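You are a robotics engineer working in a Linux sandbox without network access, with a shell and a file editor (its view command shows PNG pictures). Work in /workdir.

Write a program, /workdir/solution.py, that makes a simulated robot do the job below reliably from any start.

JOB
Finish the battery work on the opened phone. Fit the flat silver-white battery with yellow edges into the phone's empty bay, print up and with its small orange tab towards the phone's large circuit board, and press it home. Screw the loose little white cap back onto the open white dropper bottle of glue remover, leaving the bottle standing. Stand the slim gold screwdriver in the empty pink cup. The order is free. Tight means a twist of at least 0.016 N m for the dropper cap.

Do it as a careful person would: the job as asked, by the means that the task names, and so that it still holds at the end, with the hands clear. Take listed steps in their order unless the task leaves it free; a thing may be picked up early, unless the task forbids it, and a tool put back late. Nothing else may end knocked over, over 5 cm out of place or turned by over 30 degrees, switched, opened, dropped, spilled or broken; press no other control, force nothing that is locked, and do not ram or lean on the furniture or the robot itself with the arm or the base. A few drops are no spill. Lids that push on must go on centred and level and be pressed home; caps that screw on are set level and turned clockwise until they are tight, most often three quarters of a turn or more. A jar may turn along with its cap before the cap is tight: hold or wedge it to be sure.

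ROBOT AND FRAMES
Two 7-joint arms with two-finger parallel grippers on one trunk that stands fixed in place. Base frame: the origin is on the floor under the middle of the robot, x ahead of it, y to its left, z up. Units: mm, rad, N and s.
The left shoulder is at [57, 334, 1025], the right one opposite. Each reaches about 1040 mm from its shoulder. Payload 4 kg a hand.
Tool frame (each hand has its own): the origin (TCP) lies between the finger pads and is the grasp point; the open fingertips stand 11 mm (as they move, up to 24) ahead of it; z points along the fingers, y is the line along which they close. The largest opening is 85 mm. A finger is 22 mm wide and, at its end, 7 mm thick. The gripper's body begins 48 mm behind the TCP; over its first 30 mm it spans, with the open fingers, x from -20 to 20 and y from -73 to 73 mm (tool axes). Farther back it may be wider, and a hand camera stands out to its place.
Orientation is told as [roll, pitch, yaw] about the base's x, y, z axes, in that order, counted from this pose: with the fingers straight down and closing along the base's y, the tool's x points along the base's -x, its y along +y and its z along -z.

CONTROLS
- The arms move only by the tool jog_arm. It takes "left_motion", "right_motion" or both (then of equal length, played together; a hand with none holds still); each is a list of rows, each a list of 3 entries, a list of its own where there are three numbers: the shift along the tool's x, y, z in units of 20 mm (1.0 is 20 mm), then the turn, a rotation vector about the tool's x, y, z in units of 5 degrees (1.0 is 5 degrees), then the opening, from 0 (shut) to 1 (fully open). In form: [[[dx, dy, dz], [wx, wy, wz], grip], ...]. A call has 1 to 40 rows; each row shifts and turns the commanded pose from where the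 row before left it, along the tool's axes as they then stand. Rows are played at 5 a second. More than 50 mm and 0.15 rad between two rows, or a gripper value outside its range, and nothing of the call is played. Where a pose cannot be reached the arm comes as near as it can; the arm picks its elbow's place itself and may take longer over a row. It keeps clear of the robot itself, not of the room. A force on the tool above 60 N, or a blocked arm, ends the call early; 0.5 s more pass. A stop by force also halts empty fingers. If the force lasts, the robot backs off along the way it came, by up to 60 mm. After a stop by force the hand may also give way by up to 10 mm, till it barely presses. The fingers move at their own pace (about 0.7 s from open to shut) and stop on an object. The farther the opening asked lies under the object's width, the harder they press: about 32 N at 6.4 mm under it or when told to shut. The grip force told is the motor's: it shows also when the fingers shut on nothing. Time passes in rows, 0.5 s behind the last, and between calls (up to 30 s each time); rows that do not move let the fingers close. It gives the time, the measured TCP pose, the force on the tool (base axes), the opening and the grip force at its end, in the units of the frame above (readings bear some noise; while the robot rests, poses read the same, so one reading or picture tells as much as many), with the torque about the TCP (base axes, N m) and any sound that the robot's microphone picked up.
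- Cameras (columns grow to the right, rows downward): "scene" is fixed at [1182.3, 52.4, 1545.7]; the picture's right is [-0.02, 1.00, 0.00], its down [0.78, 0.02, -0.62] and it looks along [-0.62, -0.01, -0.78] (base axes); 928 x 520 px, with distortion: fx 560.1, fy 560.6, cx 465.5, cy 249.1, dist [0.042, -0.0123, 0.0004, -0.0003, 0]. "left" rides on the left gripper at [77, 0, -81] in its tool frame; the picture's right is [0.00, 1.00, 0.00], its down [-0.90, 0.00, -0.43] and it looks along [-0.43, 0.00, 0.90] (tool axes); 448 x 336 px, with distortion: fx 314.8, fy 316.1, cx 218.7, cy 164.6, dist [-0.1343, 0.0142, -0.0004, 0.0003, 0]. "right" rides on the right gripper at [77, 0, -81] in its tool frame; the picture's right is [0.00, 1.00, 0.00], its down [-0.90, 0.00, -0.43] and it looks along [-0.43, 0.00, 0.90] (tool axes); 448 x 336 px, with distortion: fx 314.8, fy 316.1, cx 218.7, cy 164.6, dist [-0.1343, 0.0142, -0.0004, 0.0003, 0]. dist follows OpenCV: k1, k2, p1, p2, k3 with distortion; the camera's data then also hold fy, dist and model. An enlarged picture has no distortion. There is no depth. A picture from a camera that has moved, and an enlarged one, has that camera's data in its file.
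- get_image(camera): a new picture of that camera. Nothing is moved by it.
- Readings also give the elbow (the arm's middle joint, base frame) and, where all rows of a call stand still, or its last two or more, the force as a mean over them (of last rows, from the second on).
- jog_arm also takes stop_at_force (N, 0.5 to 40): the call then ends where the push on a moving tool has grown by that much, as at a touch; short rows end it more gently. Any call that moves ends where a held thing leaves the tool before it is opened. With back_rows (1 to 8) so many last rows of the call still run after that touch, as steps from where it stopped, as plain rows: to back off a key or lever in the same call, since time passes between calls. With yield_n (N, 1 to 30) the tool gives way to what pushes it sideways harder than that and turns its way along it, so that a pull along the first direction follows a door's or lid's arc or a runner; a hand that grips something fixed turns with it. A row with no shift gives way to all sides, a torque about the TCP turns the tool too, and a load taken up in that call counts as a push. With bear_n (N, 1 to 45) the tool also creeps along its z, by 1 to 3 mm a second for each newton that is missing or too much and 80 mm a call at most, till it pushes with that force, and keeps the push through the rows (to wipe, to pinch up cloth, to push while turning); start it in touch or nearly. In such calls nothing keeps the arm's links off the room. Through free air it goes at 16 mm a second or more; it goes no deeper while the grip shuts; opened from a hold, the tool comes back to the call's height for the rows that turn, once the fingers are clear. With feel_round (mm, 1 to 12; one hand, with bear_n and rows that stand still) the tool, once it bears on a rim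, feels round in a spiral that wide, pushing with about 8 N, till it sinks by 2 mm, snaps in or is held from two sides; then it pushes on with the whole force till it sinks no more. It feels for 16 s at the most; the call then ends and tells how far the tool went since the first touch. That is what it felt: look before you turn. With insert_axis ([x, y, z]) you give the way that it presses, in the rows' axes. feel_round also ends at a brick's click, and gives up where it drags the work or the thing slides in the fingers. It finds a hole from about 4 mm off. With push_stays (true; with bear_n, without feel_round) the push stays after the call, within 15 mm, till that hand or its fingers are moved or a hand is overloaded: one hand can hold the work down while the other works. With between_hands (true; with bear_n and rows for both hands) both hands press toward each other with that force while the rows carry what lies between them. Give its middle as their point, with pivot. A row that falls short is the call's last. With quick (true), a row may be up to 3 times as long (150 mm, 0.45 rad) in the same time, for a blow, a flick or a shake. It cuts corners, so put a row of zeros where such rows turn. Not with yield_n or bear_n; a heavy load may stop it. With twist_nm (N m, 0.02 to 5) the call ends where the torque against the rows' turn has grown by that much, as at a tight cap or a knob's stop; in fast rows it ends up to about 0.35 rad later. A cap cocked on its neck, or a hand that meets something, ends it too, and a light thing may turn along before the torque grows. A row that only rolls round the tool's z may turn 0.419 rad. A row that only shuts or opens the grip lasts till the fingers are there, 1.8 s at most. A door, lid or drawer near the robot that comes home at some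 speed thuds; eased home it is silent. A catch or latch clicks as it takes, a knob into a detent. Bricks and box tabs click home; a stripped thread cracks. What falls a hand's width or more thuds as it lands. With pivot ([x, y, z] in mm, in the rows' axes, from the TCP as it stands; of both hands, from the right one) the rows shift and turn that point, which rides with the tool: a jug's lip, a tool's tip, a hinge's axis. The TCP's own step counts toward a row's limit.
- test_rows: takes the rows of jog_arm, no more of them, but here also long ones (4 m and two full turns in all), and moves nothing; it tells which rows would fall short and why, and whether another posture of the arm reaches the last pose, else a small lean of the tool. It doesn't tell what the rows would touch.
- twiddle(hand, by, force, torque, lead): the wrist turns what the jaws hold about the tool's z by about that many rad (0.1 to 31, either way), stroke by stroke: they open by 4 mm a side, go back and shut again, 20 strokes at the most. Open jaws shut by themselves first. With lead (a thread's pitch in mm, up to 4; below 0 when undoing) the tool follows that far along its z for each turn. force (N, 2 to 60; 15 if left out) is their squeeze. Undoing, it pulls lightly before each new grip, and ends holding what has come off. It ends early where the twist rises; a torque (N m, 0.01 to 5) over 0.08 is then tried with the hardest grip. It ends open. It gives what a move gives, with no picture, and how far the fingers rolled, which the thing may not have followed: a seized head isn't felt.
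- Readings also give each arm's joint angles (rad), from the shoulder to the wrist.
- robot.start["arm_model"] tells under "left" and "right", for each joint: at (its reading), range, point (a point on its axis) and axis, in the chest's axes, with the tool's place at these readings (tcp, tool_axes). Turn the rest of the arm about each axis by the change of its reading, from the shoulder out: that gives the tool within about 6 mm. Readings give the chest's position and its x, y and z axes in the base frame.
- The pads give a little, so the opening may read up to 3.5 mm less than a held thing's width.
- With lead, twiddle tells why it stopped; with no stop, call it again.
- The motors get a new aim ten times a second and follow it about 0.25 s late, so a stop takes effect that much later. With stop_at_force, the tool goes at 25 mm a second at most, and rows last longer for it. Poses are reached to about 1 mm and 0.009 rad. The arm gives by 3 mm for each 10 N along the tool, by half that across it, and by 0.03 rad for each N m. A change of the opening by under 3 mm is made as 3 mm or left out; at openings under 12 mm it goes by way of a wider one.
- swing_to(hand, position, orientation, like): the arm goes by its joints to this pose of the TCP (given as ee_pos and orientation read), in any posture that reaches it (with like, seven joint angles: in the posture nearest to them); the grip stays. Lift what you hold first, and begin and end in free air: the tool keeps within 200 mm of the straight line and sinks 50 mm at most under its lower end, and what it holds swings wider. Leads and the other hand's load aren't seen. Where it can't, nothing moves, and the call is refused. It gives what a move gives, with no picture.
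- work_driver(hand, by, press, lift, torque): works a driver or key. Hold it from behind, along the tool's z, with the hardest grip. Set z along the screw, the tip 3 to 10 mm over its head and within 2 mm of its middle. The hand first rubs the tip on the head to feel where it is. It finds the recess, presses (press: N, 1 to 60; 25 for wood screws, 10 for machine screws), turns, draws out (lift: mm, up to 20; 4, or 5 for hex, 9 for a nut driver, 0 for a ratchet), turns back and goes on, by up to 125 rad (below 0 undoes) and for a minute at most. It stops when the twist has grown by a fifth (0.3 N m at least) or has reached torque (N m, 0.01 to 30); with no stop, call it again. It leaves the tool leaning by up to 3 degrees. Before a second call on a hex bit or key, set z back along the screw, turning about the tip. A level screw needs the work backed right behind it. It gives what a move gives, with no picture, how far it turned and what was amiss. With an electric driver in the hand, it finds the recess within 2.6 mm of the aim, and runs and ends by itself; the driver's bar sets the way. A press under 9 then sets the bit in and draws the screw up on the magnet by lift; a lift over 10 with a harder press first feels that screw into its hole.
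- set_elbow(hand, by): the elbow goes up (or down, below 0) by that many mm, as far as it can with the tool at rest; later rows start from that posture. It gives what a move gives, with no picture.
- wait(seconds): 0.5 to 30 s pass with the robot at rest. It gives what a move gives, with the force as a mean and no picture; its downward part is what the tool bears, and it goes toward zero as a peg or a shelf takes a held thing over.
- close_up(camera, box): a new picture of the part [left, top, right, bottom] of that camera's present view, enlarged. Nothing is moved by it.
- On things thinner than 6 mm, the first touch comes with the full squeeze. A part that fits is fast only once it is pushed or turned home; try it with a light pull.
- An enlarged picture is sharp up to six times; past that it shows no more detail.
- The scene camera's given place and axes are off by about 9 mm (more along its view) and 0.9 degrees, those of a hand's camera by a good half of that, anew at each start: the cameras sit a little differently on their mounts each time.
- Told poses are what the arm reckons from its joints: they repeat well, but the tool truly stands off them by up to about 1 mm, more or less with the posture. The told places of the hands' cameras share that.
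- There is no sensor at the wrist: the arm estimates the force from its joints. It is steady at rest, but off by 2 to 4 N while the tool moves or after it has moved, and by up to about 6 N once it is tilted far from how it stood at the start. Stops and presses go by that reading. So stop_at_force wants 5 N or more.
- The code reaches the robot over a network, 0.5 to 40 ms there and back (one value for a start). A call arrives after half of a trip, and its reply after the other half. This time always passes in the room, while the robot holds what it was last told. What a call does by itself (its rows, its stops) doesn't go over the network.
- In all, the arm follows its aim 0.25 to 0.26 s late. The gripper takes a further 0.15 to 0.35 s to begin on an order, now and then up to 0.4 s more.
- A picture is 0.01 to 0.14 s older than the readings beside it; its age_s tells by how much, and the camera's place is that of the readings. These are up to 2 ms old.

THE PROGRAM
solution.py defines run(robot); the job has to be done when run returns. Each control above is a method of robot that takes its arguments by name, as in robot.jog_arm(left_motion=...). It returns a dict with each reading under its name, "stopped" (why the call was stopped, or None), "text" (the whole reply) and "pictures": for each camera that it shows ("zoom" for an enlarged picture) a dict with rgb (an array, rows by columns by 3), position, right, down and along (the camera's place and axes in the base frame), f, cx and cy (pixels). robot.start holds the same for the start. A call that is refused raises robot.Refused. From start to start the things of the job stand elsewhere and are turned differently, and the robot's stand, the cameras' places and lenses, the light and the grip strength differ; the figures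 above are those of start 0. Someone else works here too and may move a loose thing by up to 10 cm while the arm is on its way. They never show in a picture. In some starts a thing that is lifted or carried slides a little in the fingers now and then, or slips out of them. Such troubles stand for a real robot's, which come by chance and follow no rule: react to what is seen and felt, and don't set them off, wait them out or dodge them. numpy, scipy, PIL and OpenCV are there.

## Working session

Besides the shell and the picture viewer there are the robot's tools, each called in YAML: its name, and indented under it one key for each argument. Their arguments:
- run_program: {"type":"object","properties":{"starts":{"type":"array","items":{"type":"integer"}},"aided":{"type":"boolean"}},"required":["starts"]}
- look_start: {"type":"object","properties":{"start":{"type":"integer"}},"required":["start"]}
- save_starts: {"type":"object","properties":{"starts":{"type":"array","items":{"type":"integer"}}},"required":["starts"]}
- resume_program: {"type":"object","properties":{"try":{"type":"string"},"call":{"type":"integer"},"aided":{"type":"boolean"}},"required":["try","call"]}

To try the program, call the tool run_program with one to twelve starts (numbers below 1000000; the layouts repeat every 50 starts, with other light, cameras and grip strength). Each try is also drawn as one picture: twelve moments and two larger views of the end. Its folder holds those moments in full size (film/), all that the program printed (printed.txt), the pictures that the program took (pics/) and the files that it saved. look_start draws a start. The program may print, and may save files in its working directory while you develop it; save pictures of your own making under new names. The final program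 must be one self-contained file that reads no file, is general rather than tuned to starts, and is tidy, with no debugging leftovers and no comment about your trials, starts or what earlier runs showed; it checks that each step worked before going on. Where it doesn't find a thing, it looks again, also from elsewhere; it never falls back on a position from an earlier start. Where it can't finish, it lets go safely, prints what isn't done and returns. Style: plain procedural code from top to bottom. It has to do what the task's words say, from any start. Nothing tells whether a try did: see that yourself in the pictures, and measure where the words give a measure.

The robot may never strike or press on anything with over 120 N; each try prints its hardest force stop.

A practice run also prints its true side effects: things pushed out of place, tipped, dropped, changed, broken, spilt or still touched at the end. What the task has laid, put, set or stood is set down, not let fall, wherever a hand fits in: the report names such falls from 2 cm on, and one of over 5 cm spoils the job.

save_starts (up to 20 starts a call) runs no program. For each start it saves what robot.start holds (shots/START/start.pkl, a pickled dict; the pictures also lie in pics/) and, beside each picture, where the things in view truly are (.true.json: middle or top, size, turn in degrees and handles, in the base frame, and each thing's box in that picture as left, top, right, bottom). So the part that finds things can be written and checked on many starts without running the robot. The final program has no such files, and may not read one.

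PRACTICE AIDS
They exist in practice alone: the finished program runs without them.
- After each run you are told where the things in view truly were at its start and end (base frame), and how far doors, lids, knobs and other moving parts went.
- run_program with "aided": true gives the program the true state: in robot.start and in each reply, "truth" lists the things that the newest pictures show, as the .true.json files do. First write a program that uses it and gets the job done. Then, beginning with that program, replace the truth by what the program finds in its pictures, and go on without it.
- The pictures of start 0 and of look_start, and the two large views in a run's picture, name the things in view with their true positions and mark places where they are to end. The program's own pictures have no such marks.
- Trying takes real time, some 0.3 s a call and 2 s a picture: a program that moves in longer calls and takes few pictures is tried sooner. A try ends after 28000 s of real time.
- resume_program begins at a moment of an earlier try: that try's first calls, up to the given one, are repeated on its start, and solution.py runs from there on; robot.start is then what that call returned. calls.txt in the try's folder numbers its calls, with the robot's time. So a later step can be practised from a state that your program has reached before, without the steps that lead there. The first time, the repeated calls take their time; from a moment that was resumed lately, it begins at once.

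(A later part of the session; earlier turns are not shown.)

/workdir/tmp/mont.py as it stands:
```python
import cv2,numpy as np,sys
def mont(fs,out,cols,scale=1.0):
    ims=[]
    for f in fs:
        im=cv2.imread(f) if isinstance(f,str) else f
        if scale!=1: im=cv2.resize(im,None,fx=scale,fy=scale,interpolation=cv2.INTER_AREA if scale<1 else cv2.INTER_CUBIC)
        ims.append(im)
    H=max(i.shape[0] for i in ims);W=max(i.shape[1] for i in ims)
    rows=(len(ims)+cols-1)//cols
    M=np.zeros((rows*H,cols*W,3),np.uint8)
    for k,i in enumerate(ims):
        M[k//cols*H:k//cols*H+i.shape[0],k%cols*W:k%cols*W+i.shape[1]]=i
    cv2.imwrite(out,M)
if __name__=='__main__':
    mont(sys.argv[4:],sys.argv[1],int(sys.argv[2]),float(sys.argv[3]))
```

View /workdir/tmp/m1.png

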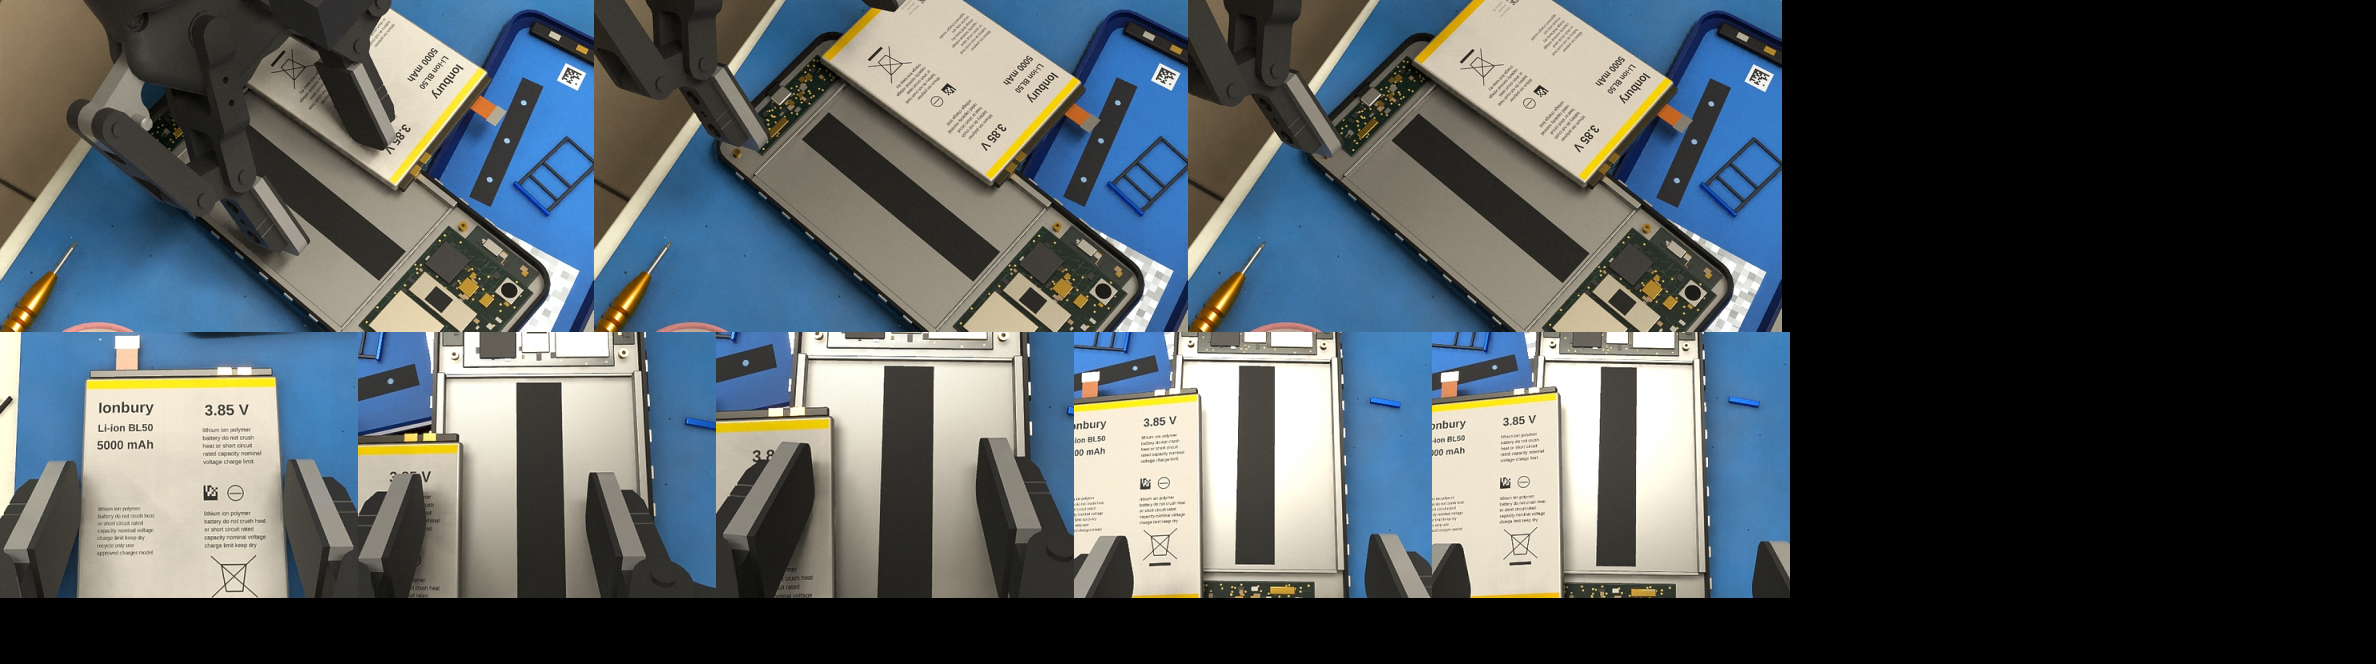

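```bash
cd /workdir; ls; ls tmp runs; cat tmp/base.py
```

```text
pics
runs
shots
solution.py
start0
tmp
runs:
003_start1
004_start1
005_start1
006_start1
007_start1
008_start1
009_start1
010_start1
011_start1

tmp:
base.py
cal.py
capl.py
e1.py
e2.py
e3.py
e4.py
e5.py
e6.py
e7.py
e8.py
e9.py
m1.png
m2.png
meas.py
meas2.py
mont.py
show.py
vis.py
import math
import pickle
import numpy as np
import cv2
from scipy.spatial.transform import Rotation as Rot
from scipy.optimize import least_squares

R0 = np.diag([-1.0, 1.0, -1.0])
UP = np.array([0.0, 0.0, 1.0])
def unit(v):
    v = np.asarray(v, float)
    return v / np.linalg.norm(v)
def rot(v):
    return Rot.from_rotvec(v).as_matrix()
def rotvec(R):
    return Rot.from_matrix(R).as_rotvec()
def from_rpy(o):
    return Rot.from_euler('xyz', o).as_matrix() @ R0
def to_rpy(R):
    return [float(a) for a in Rot.from_matrix(R @ R0).as_euler('xyz')]
def lean(heading, tilt, roll=0.0):
    """fingers lean by tilt (deg) towards heading (deg), camera on top"""
    h, t = math.radians(heading), math.radians(tilt)
    return rot([0, 0, h]) @ rot([0, -t, 0]) @ np.diag([1.0, -1.0, -1.0]) @ rot([0, 0, math.radians(roll)])
S = {}
def note(r):
    S['last'] = r
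    return r
def pose(h):
    r = S['last']
    return np.array(r[h + '_ee_pos'], float), from_rpy(r[h + '_orientation'])
def rows_between(p0, Ra, p1, Rb, grip, step=25.0, turn=0.12):
    w = rotvec(Ra.T @ Rb)
    n = max(1, int(math.ceil(max(np.linalg.norm(p1 - p0) / step, np.linalg.norm(w) / turn))))
    rows = []
    for i in range(n):
        Ri = Ra @ rot(w * i / n)
        rows.append([list(Ri.T @ (p1 - p0) / n / 20.0), list(np.degrees(w / n) / 5.0), grip])
    return rows
CMD = {}
def cmd(h):
    return CMD.get(h) or pose(h)
def say(tag, h, p=None, R=None):
    r = S['last']; q, Rq = pose(h)
    if p is None: p, R = cmd(h)
    ex = {k: v for k, v in r.items() if not k.startswith(('left', 'right', 'chest', 'stopped')) and k not in ('text', 'pictures', 'truth', 'clock', 'stopped')}
    print(tag, np.round(q, 1), 'e', np.round(q - p, 1), np.round(np.degrees(rotvec(Rq @ R.T)), 1), (r['stopped'] or '')[:110], 'F', r[h + '_ft_force'], 'T', r[h + '_ft_torque'], 'w', r[h + '_gripper_width'], r[h+'_finger_force'], 'q6', r[h + '_joint angles'][5], 't', r['clock'], ex or '')
def go(robot, h, p=None, R=None, grip=None, step=25.0, turn=0.12, tag='go', still=0, **kw):
    p0, Ra = cmd(h)
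    if R is None: R = Ra
    p = p0 if p is None else np.array(p, float)
    if grip is not None: S[h] = grip / 85.0
    rows = rows_between(p0, Ra, p, R, S.get(h, 1.0), step, turn) + [[[0, 0, 0], [0, 0, 0], S.get(h, 1.0)]] * still
    for i in range(0, len(rows), 40):
        r = note(robot.jog_arm(**{h + '_motion': rows[i:i + 40]}, **kw))
        if r['stopped']: break
    CMD[h] = pose(h) if r['stopped'] else (p, R)
    if tag: say(tag, h, p, R)
    return r
def settle(robot, h, p, R=None, tol=0.35, tries=8):
    p = np.array(p, float)
    go(robot, h, p, R, tag='', still=1)
    for i in range(tries):
        e = p - pose(h)[0]
        if np.linalg.norm(e) < tol: break
        go(robot, h, cmd(h)[0] + 0.6 * e, tag='', still=1)
    say('settle %d' % i, h, p, cmd(h)[1])
def swing(robot, h, p, R, like=None):
    kw = {} if like is None else {'like': list(like)}
    r = note(robot.swing_to(hand=h, position=[float(a) for a in p], orientation=to_rpy(R), **kw))
    CMD[h] = (np.array(p, float), R)
    say('swing', h)
    return r
def tip(w):
    return 11 + math.sqrt(57.5 ** 2 - (w / 2 - 5.5) ** 2) - 44
def corner(R, w):
    return R @ [-11.0, 0, tip(w)]
LOG = []
def snap(robot, cam, box=None, tag=''):
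    r = robot.get_image(camera=cam) if box is None else robot.close_up(camera=cam, box=[int(b) for b in box])
    pic = r['pictures'][cam if box is None else 'zoom']
    LOG.append(dict(tag=tag, cam=cam, box=box, pic=pic, last={k: v for k, v in S['last'].items() if k != 'pictures'}, truth=r.get('truth')))
    return pic
def dump():
    pickle.dump(LOG, open('log.pkl', 'wb'))
def project(pic, P):
    d = np.asarray(P, float) - pic['position']
    z = d @ pic['along']
    x, y = d @ pic['right'] / z, d @ pic['down'] / z
    if 'dist' in pic:
        k1, k2, p1, p2, _ = pic['dist']
        r2 = x * x + y * y
        g = 1 + k1 * r2 + k2 * r2 * r2
        x, y = x * g + 2 * p1 * x * y + p2 * (r2 + 2 * x * x), y * g + p1 * (r2 + 2 * y * y) + 2 * p2 * x * y
    return np.stack([pic['cx'] + pic['f'] * x, pic['cy'] + pic.get('fy', pic['f']) * y], -1)
CAM_AT = np.array([77.0, 0.0, -81.0]); CAM_ALONG = unit([-0.43, 0, 0.9])
def view(robot, h, target, R, dist, **kw):
    p = np.asarray(target, float) - dist * R @ CAM_ALONG - R @ CAM_AT
    return go(robot, h, p, R, **kw)
def zs(robot, cam, pic, P, half, tag=''):
    u = project(pic, P)
    H, W = pic['rgb'].shape[:2]
    hh = half * H / W
    u = np.clip(u, [half, hh], [W - half, H - hh])
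    return snap(robot, cam, [u[0] - half, u[1] - hh, u[0] + half, u[1] + hh], tag)
def truth(robot, name, r=None):
    T = (r or robot.start)['truth']
    L = [t for t in T if t['name'] == name]
    return L[0] if L else None
```

```bash
cd /workdir; cat tmp/vis.py; cat tmp/e9.py
```

```text
def axes(pic):
    A=np.column_stack([pic['right'],pic['down'],pic['along']])
    U,_,V=np.linalg.svd(A); return U@V
def corrected(pic,d):
    A=axes(pic); q=dict(pic); q['position']=pic['position']+A@d[3:]; A=A@rot(d[:3])
    q['right'],q['down'],q['along']=A.T; return q
def normalized(pic,uv):
    uv=np.asarray(uv,float).reshape(-1,2)
    K=np.array([[pic['f'],0,pic['cx']],[0,pic.get('fy',pic['f']),pic['cy']],[0,0,1]])
    return cv2.undistortPointsIter(uv[:,None],K,np.asarray(pic.get('dist',np.zeros(5)),float),None,None,(3,20,1e-9))[:,0]
def rays(pic,uv):
    n=normalized(pic,uv); d=np.c_[n,np.ones(len(n))]@np.array([pic['right'],pic['down'],pic['along']])
    return d/np.linalg.norm(d,axis=1)[:,None]
def on_plane(pic,uv,z):
    d=rays(pic,uv); return pic['position']+d*((z-pic['position'][2])/d[:,2])[:,None]
def plan_view(pic,c,half,z,res):
    n=int(2*half/res); g=(np.arange(n)-(n-1)/2)*res
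    P=np.stack(np.broadcast_arrays(c[0]-g[:,None],c[1]-g[None,:],z),-1)
    uv=project(pic,P).astype(np.float32)
    d=P-pic['position']; ok=(d@pic['along'])>0.7*np.linalg.norm(d,axis=-1)
    H,W=pic['rgb'].shape[:2]
    ok&=(uv[...,0]>2)&(uv[...,0]<W-3)&(uv[...,1]>2)&(uv[...,1]<H-3)
    ok&=~((uv[...,1]>205)&(np.abs(uv[...,0]-pic['cx'])>85))
    return cv2.remap(pic['rgb'],uv[...,0],uv[...,1],cv2.INTER_CUBIC),ok,uv
def triangulate(C,D):
    M=np.eye(3)-D[:,:,None]*D[:,None,:]
    return np.linalg.solve(M.sum(0),np.einsum('nij,nj->i',M,C))
def tracks(pics,c,z=765):
    V=[plan_view(p,c,170,z,0.6) for p in pics]
    G=[cv2.cvtColor(v[0],cv2.COLOR_RGB2GRAY) for v in V]
    ok=[cv2.erode(v[1].astype(np.uint8),np.ones((25,25),np.uint8)) for v in V]
    pts=cv2.goodFeaturesToTrack(G[0],150,0.02,10,mask=ok[0],blockSize=7)[:,0].astype(int)
    obs=[];r=11;s=30
    for k,(x,y) in enumerate(pts):
        if min(x,y)<r+s or max(x,y)>=len(G[0])-r-s: continue
        T=G[0][y-r:y+r+1,x-r:x+r+1]; o=[(0,V[0][2][y,x])]
        for i in range(1,len(pics)):
            m=cv2.matchTemplate(G[i][y-r-s:y+r+s+1,x-r-s:x+r+s+1],T,cv2.TM_CCOEFF_NORMED)
            _,best,_,(a,b)=cv2.minMaxLoc(m)
            if best<0.85 or min(a,b)==0 or max(a,b)==2*s or not ok[i][y+b-s,x+a-s]: continue
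            fa=0.5*(m[b,a-1]-m[b,a+1])/(m[b,a-1]-2*best+m[b,a+1]); fb=0.5*(m[b-1,a]-m[b+1,a])/(m[b-1,a]-2*best+m[b+1,a])
            u=[cv2.getRectSubPix(np.ascontiguousarray(V[i][2][...,j]),(1,1),(x+a-s+fa,y+b-s+fb))[0,0] for j in (0,1)]
            o.append((i,u))
        if len(o)>=3: obs.append(o)
    return obs
def calibrate(pics,c,sp=0.3,sr=0.0007,verbose=True):
    obs=tracks(pics,c)
    n=len(pics);N=len(obs)
    X=np.zeros((N,n,3));W=np.zeros((N,n))
    X[...,2]=1
    for k,o in enumerate(obs):
        for i,u in o: X[k,i,:2]=normalized(pics[i],u)[0];W[k,i]=1
    X/=np.linalg.norm(X,axis=-1,keepdims=True)
    A=np.array([axes(p) for p in pics]);C0=np.array([p['position'] for p in pics])
    def errs(x,W):
        e=x[6:].reshape(n,6)
        B=A@Rot.from_rotvec(e[:,:3]).as_matrix()@rot(x[:3]);C=C0+A@x[3:6]+e[:,3:]
        D=np.einsum('nij,knj->kni',B,X)
        M=(np.eye(3)-D[...,None]*D[...,None,:])
        MW=M*W[...,None,None]
        P=np.linalg.solve(MW.sum(1)+1e-9*np.eye(3),np.einsum('knij,nj->ki',MW,C)[...,None])[...,0]
        d=P[:,None]-C
        return np.einsum('knij,knj->kni',M,d)/np.linalg.norm(d,axis=-1,keepdims=True)*315,P
    x=np.zeros(6+6*n);pr=np.r_[[0.01]*3,[5]*3,([sr]*3+[sp]*3)*n]
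    w=W.copy()
    for sc in [4,2,1,0.6,0.5,0.5]:
        f=lambda x:np.r_[(errs(x,w)[0]*np.sqrt(w)[...,None]).ravel()/0.3,x/pr]
        sol=least_squares(f,x,x_scale=pr,max_nfev=4);x=sol.x
        for _ in range(3):
            e=np.linalg.norm(errs(x,w)[0],axis=-1)
            w=W/(1+(e/sc)**2)**2
    P=errs(x,w)[1]
    if verbose:
        sd=np.sqrt(np.diag(np.linalg.inv(sol.jac.T@sol.jac)))
        print('tracks',N,'obs',W.sum(0),'inl',((e<0.7)&(W>0)).sum(0),'med',np.median(e[W>0]).round(2))
        print('rot deg',np.degrees(x[:3]).round(2),'t',x[3:6].round(2),'sd',np.degrees(sd[:3]).round(2),sd[3:6].round(2))
        if verbose>1: print(np.c_[np.degrees(x[6:].reshape(n,6)[:,:3]),x[6:].reshape(n,6)[:,3:]].round(2))
    return x[:6],P[(w>0.4).sum(1)>=3],x[6:].reshape(n,6)

def sample(img, uv):
    uv = np.asarray(uv, np.float32)
    return cv2.remap(img, uv[..., 0], uv[..., 1], cv2.INTER_LINEAR, borderMode=cv2.BORDER_REPLICATE)
def in_view(pic, uv, margin=2):
    H, W = pic['rgb'].shape[:2]
    return (uv[..., 0] > margin) & (uv[..., 0] < W - 1 - margin) & (uv[..., 1] > margin) & (uv[..., 1] < H - 1 - margin)
def edge_normals(pic, X, T, O):
    u = project(pic, X)
    t = project(pic, X + 0.1 * T) - u
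    n = np.stack([-t[..., 1], t[..., 0]], -1) / (np.linalg.norm(t, axis=-1, keepdims=True) + 1e-9)
    return u, n * np.where(((project(pic, X + 0.1 * O) - u) * n).sum(-1, keepdims=True) < 0, -1, 1)
def fit_edges(pics, model, channel, p, R, slack, reaches, step=0.08, verbose=False):
    imgs = [cv2.GaussianBlur(channel(q['rgb'].astype(np.float32)), (0, 0), 1.0) for q in pics]
    x = np.zeros(6); slack = np.asarray(slack, float)
    p0, R0_ = np.array(p, float), R
    place = lambda x: (p0 + R0_ @ x[:3], R0_ @ rot(x[3:]))
    for reach in reaches:
        p, R = place(x)
        seen = []; total = 0
        for q, img in zip(pics, imgs):
            X, T, O = model(R.T @ (q['position'] - p))
            u, n = edge_normals(q, X @ R.T + p, T @ R.T, O @ R.T)
            px = q['f'] / np.linalg.norm(q['position'] - p)
            s = np.arange(-reach * px - 2, reach * px + 2.01, 0.5)
            ok = in_view(q, u, 4)
            total += ok.sum()
            v = sample(img, u[:, None] + s[None, :, None] * n[:, None])
            g = v[:, 8:] - v[:, :-8]; s = s[4:-4]
            j = (g * (1 - 0.5 * (s / s[0]) ** 2)).argmax(1); i = np.arange(len(j))
            top = g[i, j]
            w = np.clip(g - 0.6 * top[:, None], 0, None) * (np.abs(np.arange(len(s)) - j[:, None]) < 7)
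            ok &= top > step
            d = (w * s).sum(1) / (w.sum(1) + 1e-9)
            seen.append((q, X[ok], (u + d[:, None] * n)[ok], n[ok], px))
        def gaps(x):
            p, R = place(x)
            return np.concatenate([((project(q, X @ R.T + p) - u) * n).sum(1) / px for q, X, u, n, px in seen])
        scale = max(0.12, reach / 5)
        for _ in range(3):
            w = 1 / (1 + (gaps(x) / scale) ** 2)
            x = least_squares(lambda x: np.r_[gaps(x) * w / 0.3, x / slack], x, x_scale=slack, max_nfev=3).x
    e = np.abs(gaps(x))
    p, R = place(x)
    if verbose: print('  fit', p.round(2), np.degrees(Rot.from_matrix(R).as_euler('xyz')).round(2), 'in', round((e < 0.3).sum() / max(total, 1), 2), 'of', total, 'med', np.median(e).round(3) if len(e) else None)
    return p, R, (e < 0.3).sum() / max(total, 1)
def outline(x0, x1, half, nx, ny):
    X, T, O = [], [], []
    for s in (1, -1):
        for a in (np.arange(nx) + 0.5) / nx:
            X.append([x0 + (x1 - x0) * a, s * half, 0]); T.append([1, 0, 0]); O.append([0, s, 0])
        for a in (np.arange(ny) + 0.5) / ny:
            X.append([x1 if s > 0 else x0, (2 * a - 1) * half * 0.95, 0]); T.append([0, 1, 0]); O.append([s, 0, 0])
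    return np.array(X), np.array(T, float), np.array(O, float)
def joined(*parts):
    return tuple(np.concatenate(a) for a in zip(*parts))
def strip_model(eye):
    return outline(-41.0, 41.0, 8.25, 30, 15)
def bands_model(eye):
    return joined(outline(38.6, 41.5, 30.5, 4, 16), outline(-41.5, -38.0, 30.5, 4, 16))
def lightness(rgb):
    return np.log(rgb.mean(2) + 30)
def not_yellow(rgb):
    return (rgb[..., 2] + 20) / (rgb[..., :2].mean(2) + 20)
MOUNT = {}
def look(robot, h, P=None, size=None, tag=''):
    pic = snap(robot, h, tag=tag) if P is None else None
    if P is not None:
        base = dict(robot.start['pictures'][h]); p, R = pose(h)
        base['position'] = p + R @ CAM_AT; base['right'] = R[:, 1]; base['along'] = R @ CAM_ALONG; base['down'] = np.cross(base['along'], base['right'])
        base = corrected(base, MOUNT[h])
        half = min(223, max(38, size / 2 * 315 / np.linalg.norm(base['position'] - P) * 4 / 3))
        pic = zs(robot, h, base, P, half, tag)
    return corrected(pic, MOUNT[h]) if h in MOUNT else pic
def zrot(deg):
    return rot([0, 0, math.radians(deg)])
def calib(robot, o):
    h = 'left'; pics = []
    for T, hd, tl, rl, d in [((830, 40), -10, 35, 0, 260), ((830, 150), 15, 45, 0, 220), ((820, 70), -20, 25, 45, 190), ((830, -40), -45, 40, 0, 220), ((830, 60), -20, 70, 0, 200), ((830, 100), -20, 45, -45, 300)]:
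        view(robot, h, np.array([*T, 765]) + o, lean(hd, tl, rl), d, still=2, tag='')
        pics.append(snap(robot, h, tag='cal'))
    MOUNT[h] = calibrate(pics, np.array([830, 40]) + o[:2], verbose=2)[0]
def run(robot):
    note(robot.start); h = 'left'
    o = np.array(truth(robot, 'opened phone')['centre']) - [851, -37, 772]
    swing(robot, h, [600, 200, 1000], lean(-10, 25))
    calib(robot, o)
    ph, Rp = np.array([835.5, -34.6, 769.5]) + o, zrot(-9) @ rot([0, -0.066, 0])
    pics = []
    for hd, tl in [(-45, 60), (10, 50), (-9, 42)]:
        view(robot, h, ph, lean(hd, tl), 175, still=2, tag='')
        pics.append(look(robot, h, ph, 110, 'phone'))
        fit_edges(pics[-1:], strip_model, lightness, ph, Rp, [5, 5, 5, .02, .1, .1], [3, 1.5, 0.7, 0.5], verbose=True)
    ph, Rp, _ = fit_edges(pics, strip_model, lightness, ph, Rp, [5, 5, 5, .02, .1, .1], [3, 1.5, 0.7, 0.5], verbose=True)
    ba, Rb = np.array([810, 85, 767.]) + o, np.eye(3)
    pics = []
    for hd, tl in [(-35, 60), (0, 38)]:
        view(robot, h, ba, lean(hd, tl), 175, still=2, tag='')
        pics.append(look(robot, h, ba, 110, 'bat'))
        fit_edges(pics[-1:], bands_model, not_yellow, ba, Rb, [5, 5, 5, .1, .1, .1], [3, 1.5, 0.7, 0.5], verbose=True)
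    ba, Rb, _ = fit_edges(pics, bands_model, not_yellow, ba, Rb, [5, 5, 5, .01, .01, .1], [3, 1.5, 0.7, 0.5], verbose=True)
    R = lean(math.degrees(math.atan2(Rb[1, 0], Rb[0, 0])), 38)
    go(robot, h, ba + [0, 0, 20] - corner(R, 76), R, 76, still=2)
    go(robot, h, ba + [0, 0, -12] - corner(R, 76), step=1, stop_at_force=5)
    floor = (pose(h)[0] + corner(pose(h)[1], S['last']['left_gripper_width']))[2]
    print('mat', floor, 'battery top', ba[2])
    g = np.array([ba[0], ba[1], floor + 1.0]) - corner(R, 62.5)
    settle(robot, h, g, R)
    go(robot, h, grip=52, still=4)
    p, Rm = pose(h)
    q = look(robot, h, ba + [15, 0, 0], 80, 'held')
    b1, R1, _ = fit_edges([q], bands_model, not_yellow, ba, Rb, [3, 3, 1, .01, .05, .1], [3, 1.5, 0.7, 0.5], verbose=True)
    print('in hand', Rm.T @ (b1 - p), np.degrees(Rot.from_matrix(Rm.T @ R1).as_euler('xyz')))
    hb, hR = Rm.T @ (b1 - p), Rm.T @ R1
    go(robot, h, g + [0, 0, 22], still=2)
    Rt = Rp @ hR.T
    seat = ph + Rp @ [0.55, 0, 4.0]
    go(robot, h, seat + Rp[:, 2] * 14 - Rt @ hb, Rt, still=2)
    p, Rm = pose(h)
    q = look(robot, h, seat + [15, 0, 14], 80, 'held')
    b1, R1, _ = fit_edges([q], bands_model, not_yellow, p + Rm @ hb, Rm @ hR, [3, 3, 0.3, .01, .05, .1], [3, 1.5, 0.7, 0.5], verbose=True)
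    print('in hand', Rm.T @ (b1 - p), np.degrees(Rot.from_matrix(Rm.T @ R1).as_euler('xyz')))
    settle(robot, h, seat + Rp[:, 2] * 5 - Rt @ hb)
    go(robot, h, cmd(h)[0] - Rp[:, 2] * 10, step=0.7, stop_at_force=5)
    print('battery rel seat', Rp.T @ (pose(h)[0] + pose(h)[1] @ hb - seat))
    look(robot, h, seat + [15, 0, 0], 80, 'held')
    zs(robot, 'scene', robot.start['pictures']['scene'], seat, 78, 's')
    go(robot, h, grip=72, still=3)
    view(robot, h, ph, lean(-9, 42), 175, still=2, tag='')
    q = look(robot, h, ph, 110, 'held')
    b1, R1, _ = fit_edges([q], bands_model, not_yellow, seat, Rp, [5, 5, 5, .1, .1, .1], [3, 1.5, 0.7, 0.5], verbose=True)
    print('battery rel seat', Rp.T @ (b1 - seat), np.degrees(rotvec(Rp.T @ R1)), truth(robot, 'phone battery', S['last']))
    zs(robot, 'scene', robot.start['pictures']['scene'], seat, 78, 's')
    R = lean(-9, 42)
    go(robot, h, seat + [0, 0, 10] - corner(R, 0), R, 0, still=2)
    go(robot, h, cmd(h)[0] - [0, 0, 16], step=1, stop_at_force=5)
    print('touch', (pose(h)[0] + corner(pose(h)[1], 0) - seat))
    for i in range(10):
        r = go(robot, h, cmd(h)[0] - [1.3, -0.2, 4], step=2, still=2)
        print('   ', (pose(h)[0] + corner(pose(h)[1], 0) - seat), [l for l in r['text'].split('\n') if 'sound' in l or 'click' in l])
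        if r['left_ft_force'][2] > 42: break
    go(robot, h, seat + [0, 0, 10] - corner(R, 0), step=5)
    view(robot, h, ph, lean(-9, 42), 175, still=2, tag='', grip=85)
    q = look(robot, h, ph, 110, 'held')
    b1, R1, _ = fit_edges([q], bands_model, not_yellow, seat, Rp, [5, 5, 5, .1, .1, .1], [3, 1.5, 0.7, 0.5], verbose=True)
    print('battery rel seat', Rp.T @ (b1 - seat), np.degrees(rotvec(Rp.T @ R1)), truth(robot, 'phone battery', S['last']))
    zs(robot, 'scene', robot.start['pictures']['scene'], seat, 78, 's')
    dump()
```

```bash
cd /workdir; cat tmp/capl.py tmp/e6.py; cat tmp/show.py; cat shots/1/pics/*scene*.true.json | head -c 5000; ls shots/1 shots/1/pics
```

```text
def shots(robot, P, tag):
    sc = robot.start['pictures']['scene']
    u = project(sc, P)
    snap(robot, 'scene', [u[0] - 50, u[1] - 28, u[0] + 50, u[1] + 28], 's')
    snap(robot, 'left', [219 - 50, 240 - 37, 219 + 50, 240 + 38], 'h')
    print(tag, [(t['name'], t['centre'], t.get('yaw'), t.get('tilt')) for t in LOG[-1]['truth'] if t['name'] in ('dropper cap', 'glue remover bottle')])
def turn_about(robot, h, P, deg, n, **kw):
    p0, Ra = cmd(h)
    rows = []
    p, R = p0, Ra
    for i in range(n):
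        Q = rot([0, 0, math.radians(deg) / n])
        p1, R1 = P + Q @ (p - P), Q @ R
        rows += rows_between(p, R, p1, R1, S[h], 50, 0.15)
        p, R = p1, R1
    r = note(robot.jog_arm(**{h + '_motion': rows}, **kw))
    CMD[h] = pose(h) if r['stopped'] else (p, R)
    return r

def tr(tag=''):
    r = S['last']; h = 'left'
    T = [(t['centre'], t.get('yaw'), t.get('tilt')) for t in r['truth'] if t['name'] in ('dropper cap', 'glue remover bottle') and t['centre'][0] < 990]
    ex = {k: v for k, v in r.items() if not k.startswith(('left', 'right', 'chest', 'stopped')) and k not in ('text', 'pictures', 'truth', 'clock', 'stopped')}
    print(tag, T, 'z', pose(h)[0][2], 'F', r[h + '_ft_force'], 'T', r[h + '_ft_torque'], r['stopped'] or '', ex or '')
def run(robot):
    note(robot.start)
    h = 'left'
    cap = np.array([789.7, 199.1, 759.5]); bot = np.array([863.9, 223.85, 759.5])
    swing(robot, h, [600, 200, 1000], lean(-10, 25))
    R = lean(-8, 35)
    fw = unit([R[0, 2], R[1, 2], 0])
    g = cap + [0, 0, 2.0] - 0.5 * fw - corner(R, 13)
    go(robot, h, g + [0, 0, 50], R, 28, tag='')
    settle(robot, h, g)
    go(robot, h, grip=8, still=3, tag='')
    off = cap - pose(h)[0]
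    go(robot, h, g + [0, 0, 52], tag='')
    R = lean(22, 35); off = rot([0, 0, math.radians(30)]) @ off
    go(robot, h, bot + [0, 0, 52] - off, R, tag='')
    settle(robot, h, bot + [0, 0, 47] - off)
    snap(robot, 'left')
    go(robot, h, cmd(h)[0] - [0, 0, 14], step=0.7, stop_at_force=5)
    print('cap bottom', pose(h)[0] + off - bot)
    z = pose(h)[0][2]
    for s in range(9):
        go(robot, h, [*cmd(h)[0][:2], z - 4], still=1, tag=''); tr('pressed')
        for k in range(2):
            turn_about(robot, h, bot, -30, 6); tr('  turned %d' % (s * 60 + k * 30 + 30))
        z = pose(h)[0][2]
        go(robot, h, [*cmd(h)[0][:2], z], still=1, tag='')
        go(robot, h, grip=24, still=2, tag='')
        turn_about(robot, h, bot, 60, 8); tr('back')
        if s in (4, 8): shots(robot, bot + [0, 0, 35], 'back')
        if s < 8: go(robot, h, grip=8, still=3, tag='')
    go(robot, h, cmd(h)[0] + [0, 0, 60], tag='')
    shots(robot, bot + [0, 0, 35], 'end')
    dump()
import pickle,sys,cv2
sys.path.insert(0,'/workdir/tmp')
from mont import mont
L=pickle.load(open(sys.argv[1]+'/log.pkl','rb'))
tags=sys.argv[2].split(',')
ims=[l['pic']['rgb'][...,::-1].copy() for l in L if l['tag'] in tags]
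if len(sys.argv)>6: ims=eval('ims['+sys.argv[6]+']')
mont(ims,'/workdir/tmp/'+sys.argv[5]+'.png',int(sys.argv[3]),float(sys.argv[4]))
print(len(ims))
{"time_s": 0.0, "things": [{"name": "opened phone", "centre": [851.0, -37.0, 772.0], "size": [75.0, 162.0, 7.0], "yaw": -99.0, "tilt": 4, "foot_top_z": [763.0, 781.0], "box": [471, 344, 585, 446]}, {"name": "glue remover bottle", "centre": [864.0, 225.0, 779.0], "size": [23.0, 23.0, 38.0], "yaw": 62.0, "tilt": 0, "foot_top_z": [760.0, 798.0], "box": [603, 262, 620, 283]}, {"name": "precision screwdriver", "centre": [775.0, -153.0, 767.0], "size": [12.0, 12.0, 106.0], "yaw": 0.0, "tilt": 90, "foot_top_z": [760.0, 775.0], "box": [412, 399, 460, 464]}, {"name": "cup", "top": [825.0, -160.0, 767.0], "size": [27.0, 27.0], "yaw": -90.0}, {"name": "temperature down key", "centre": [793.0, -273.0, 868.0], "handles": [[792.0, -272.0, 868.0]], "moves": "slides", "axis": [0.91, -0.41, 0.0], "now": -0.0, "shut_open": [0.0, 2.0]}, {"name": "temperature up key", "centre": [783.0, -295.0, 868.0], "handles": [[782.0, -294.0, 868.0]], "moves": "slides", "axis": [0.91, -0.41, 0.0], "now": -0.0, "shut_open": [0.0, 2.0]}, {"name": "air flow dial", "centre": [783.0, -282.0, 834.0], "handles": [[782.0, -281.0, 834.0]], "moves": "turns", "axis": [0.91, -0.41, 0.0], "pivot": [789.0, -284.0, 834.0], "now": 120.0, "shut_open": [0.0, 240.0]}, {"name": "hot air handpiece", "centre": [780.0, -389.0, 854.0], "size": [45.0, 45.0, 234.0], "yaw": -108.0, "tilt": 57, "foot_top_z": [769.0, 939.0], "box": [272, 501, 314, 523]}, {"name": "pen cup", "centre": [825.0, -160.0, 793.0], "size": [51.0, 50.0, 60.0], "yaw": -90.0, "tilt": 0, "foot_top_z": [763.0, 823.0], "box": [445, 421, 485, 470]}, {"name": "charging port board", "centre": [782.0, -26.0, 768.0], "size":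 [48.0, 14.0, 2.0], "yaw": -99.0, "tilt": 4, "foot_top_z": [766.0, 770.0], "box": [476, 349, 504, 376]}, {"name": "glue wad", "centre": [831.0, -194.0, 763.0], "size": [16.0, 30.0, 8.0], "yaw": -91.0, "tilt": 7, "foot_top_z": [757.0, 769.0], "box": [447, 469, 465, 488]}, {"name": "near clamp screw", "centre": [786.0, 293.0, 772.0], "handles": [[783.0, 293.0, 772.0]], "moves": "turns", "axis": [0.99, 0.13, 0.0], "pivot": [798.0, 295.0, 772.0], "now": -0.0, "shut_open": [-3240.0, 3240.0], "box": [582, 222, 594, 232]}, {"name": "hot air station", "centre": [838.0, -351.0, 843.0], "size": [153.0, 196.0, 167.0], "yaw": -114.0, "tilt": 0, "foot_top_z": [760.0, 927.0], "box": [315, 471, 428, 523]}, {"name": "volume key", "centre": [858.0, -100.0, 764.0], "size": [14.0, 7.0, 2.0], "yaw": -90.0, "tilt": 0, "foot_top_z": [763.0, 765.0], "box": [504, 428, 512, 435]}, {"name": "dropper cap", "centre": [790.0, 200.0, 770.0], "size": [14.0, 13.0, 21.0], "yaw": -90.0, "tilt": 0, "foot_top_z": [760.0, 781.0], "box": [560, 260, 568, 271]}, {"name": "earthing lead", "centre": [744.0, -350.0, 701.0], "corners": [[768.0, -315.0, 726.0], [750.0, -318.0, 684.0], [731.0, -386.0, 666.0], [738.0, -389.0, 691.0]], "top_z": 776.0}]}shots/1:
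pics
start.pkl

shots/1/pics:
000_left.json
000_left.png
000_left.true.json
000_right.json
000_right.png
000_right.true.json
000_scene.json
000_scene.png
000_scene.true.json
```

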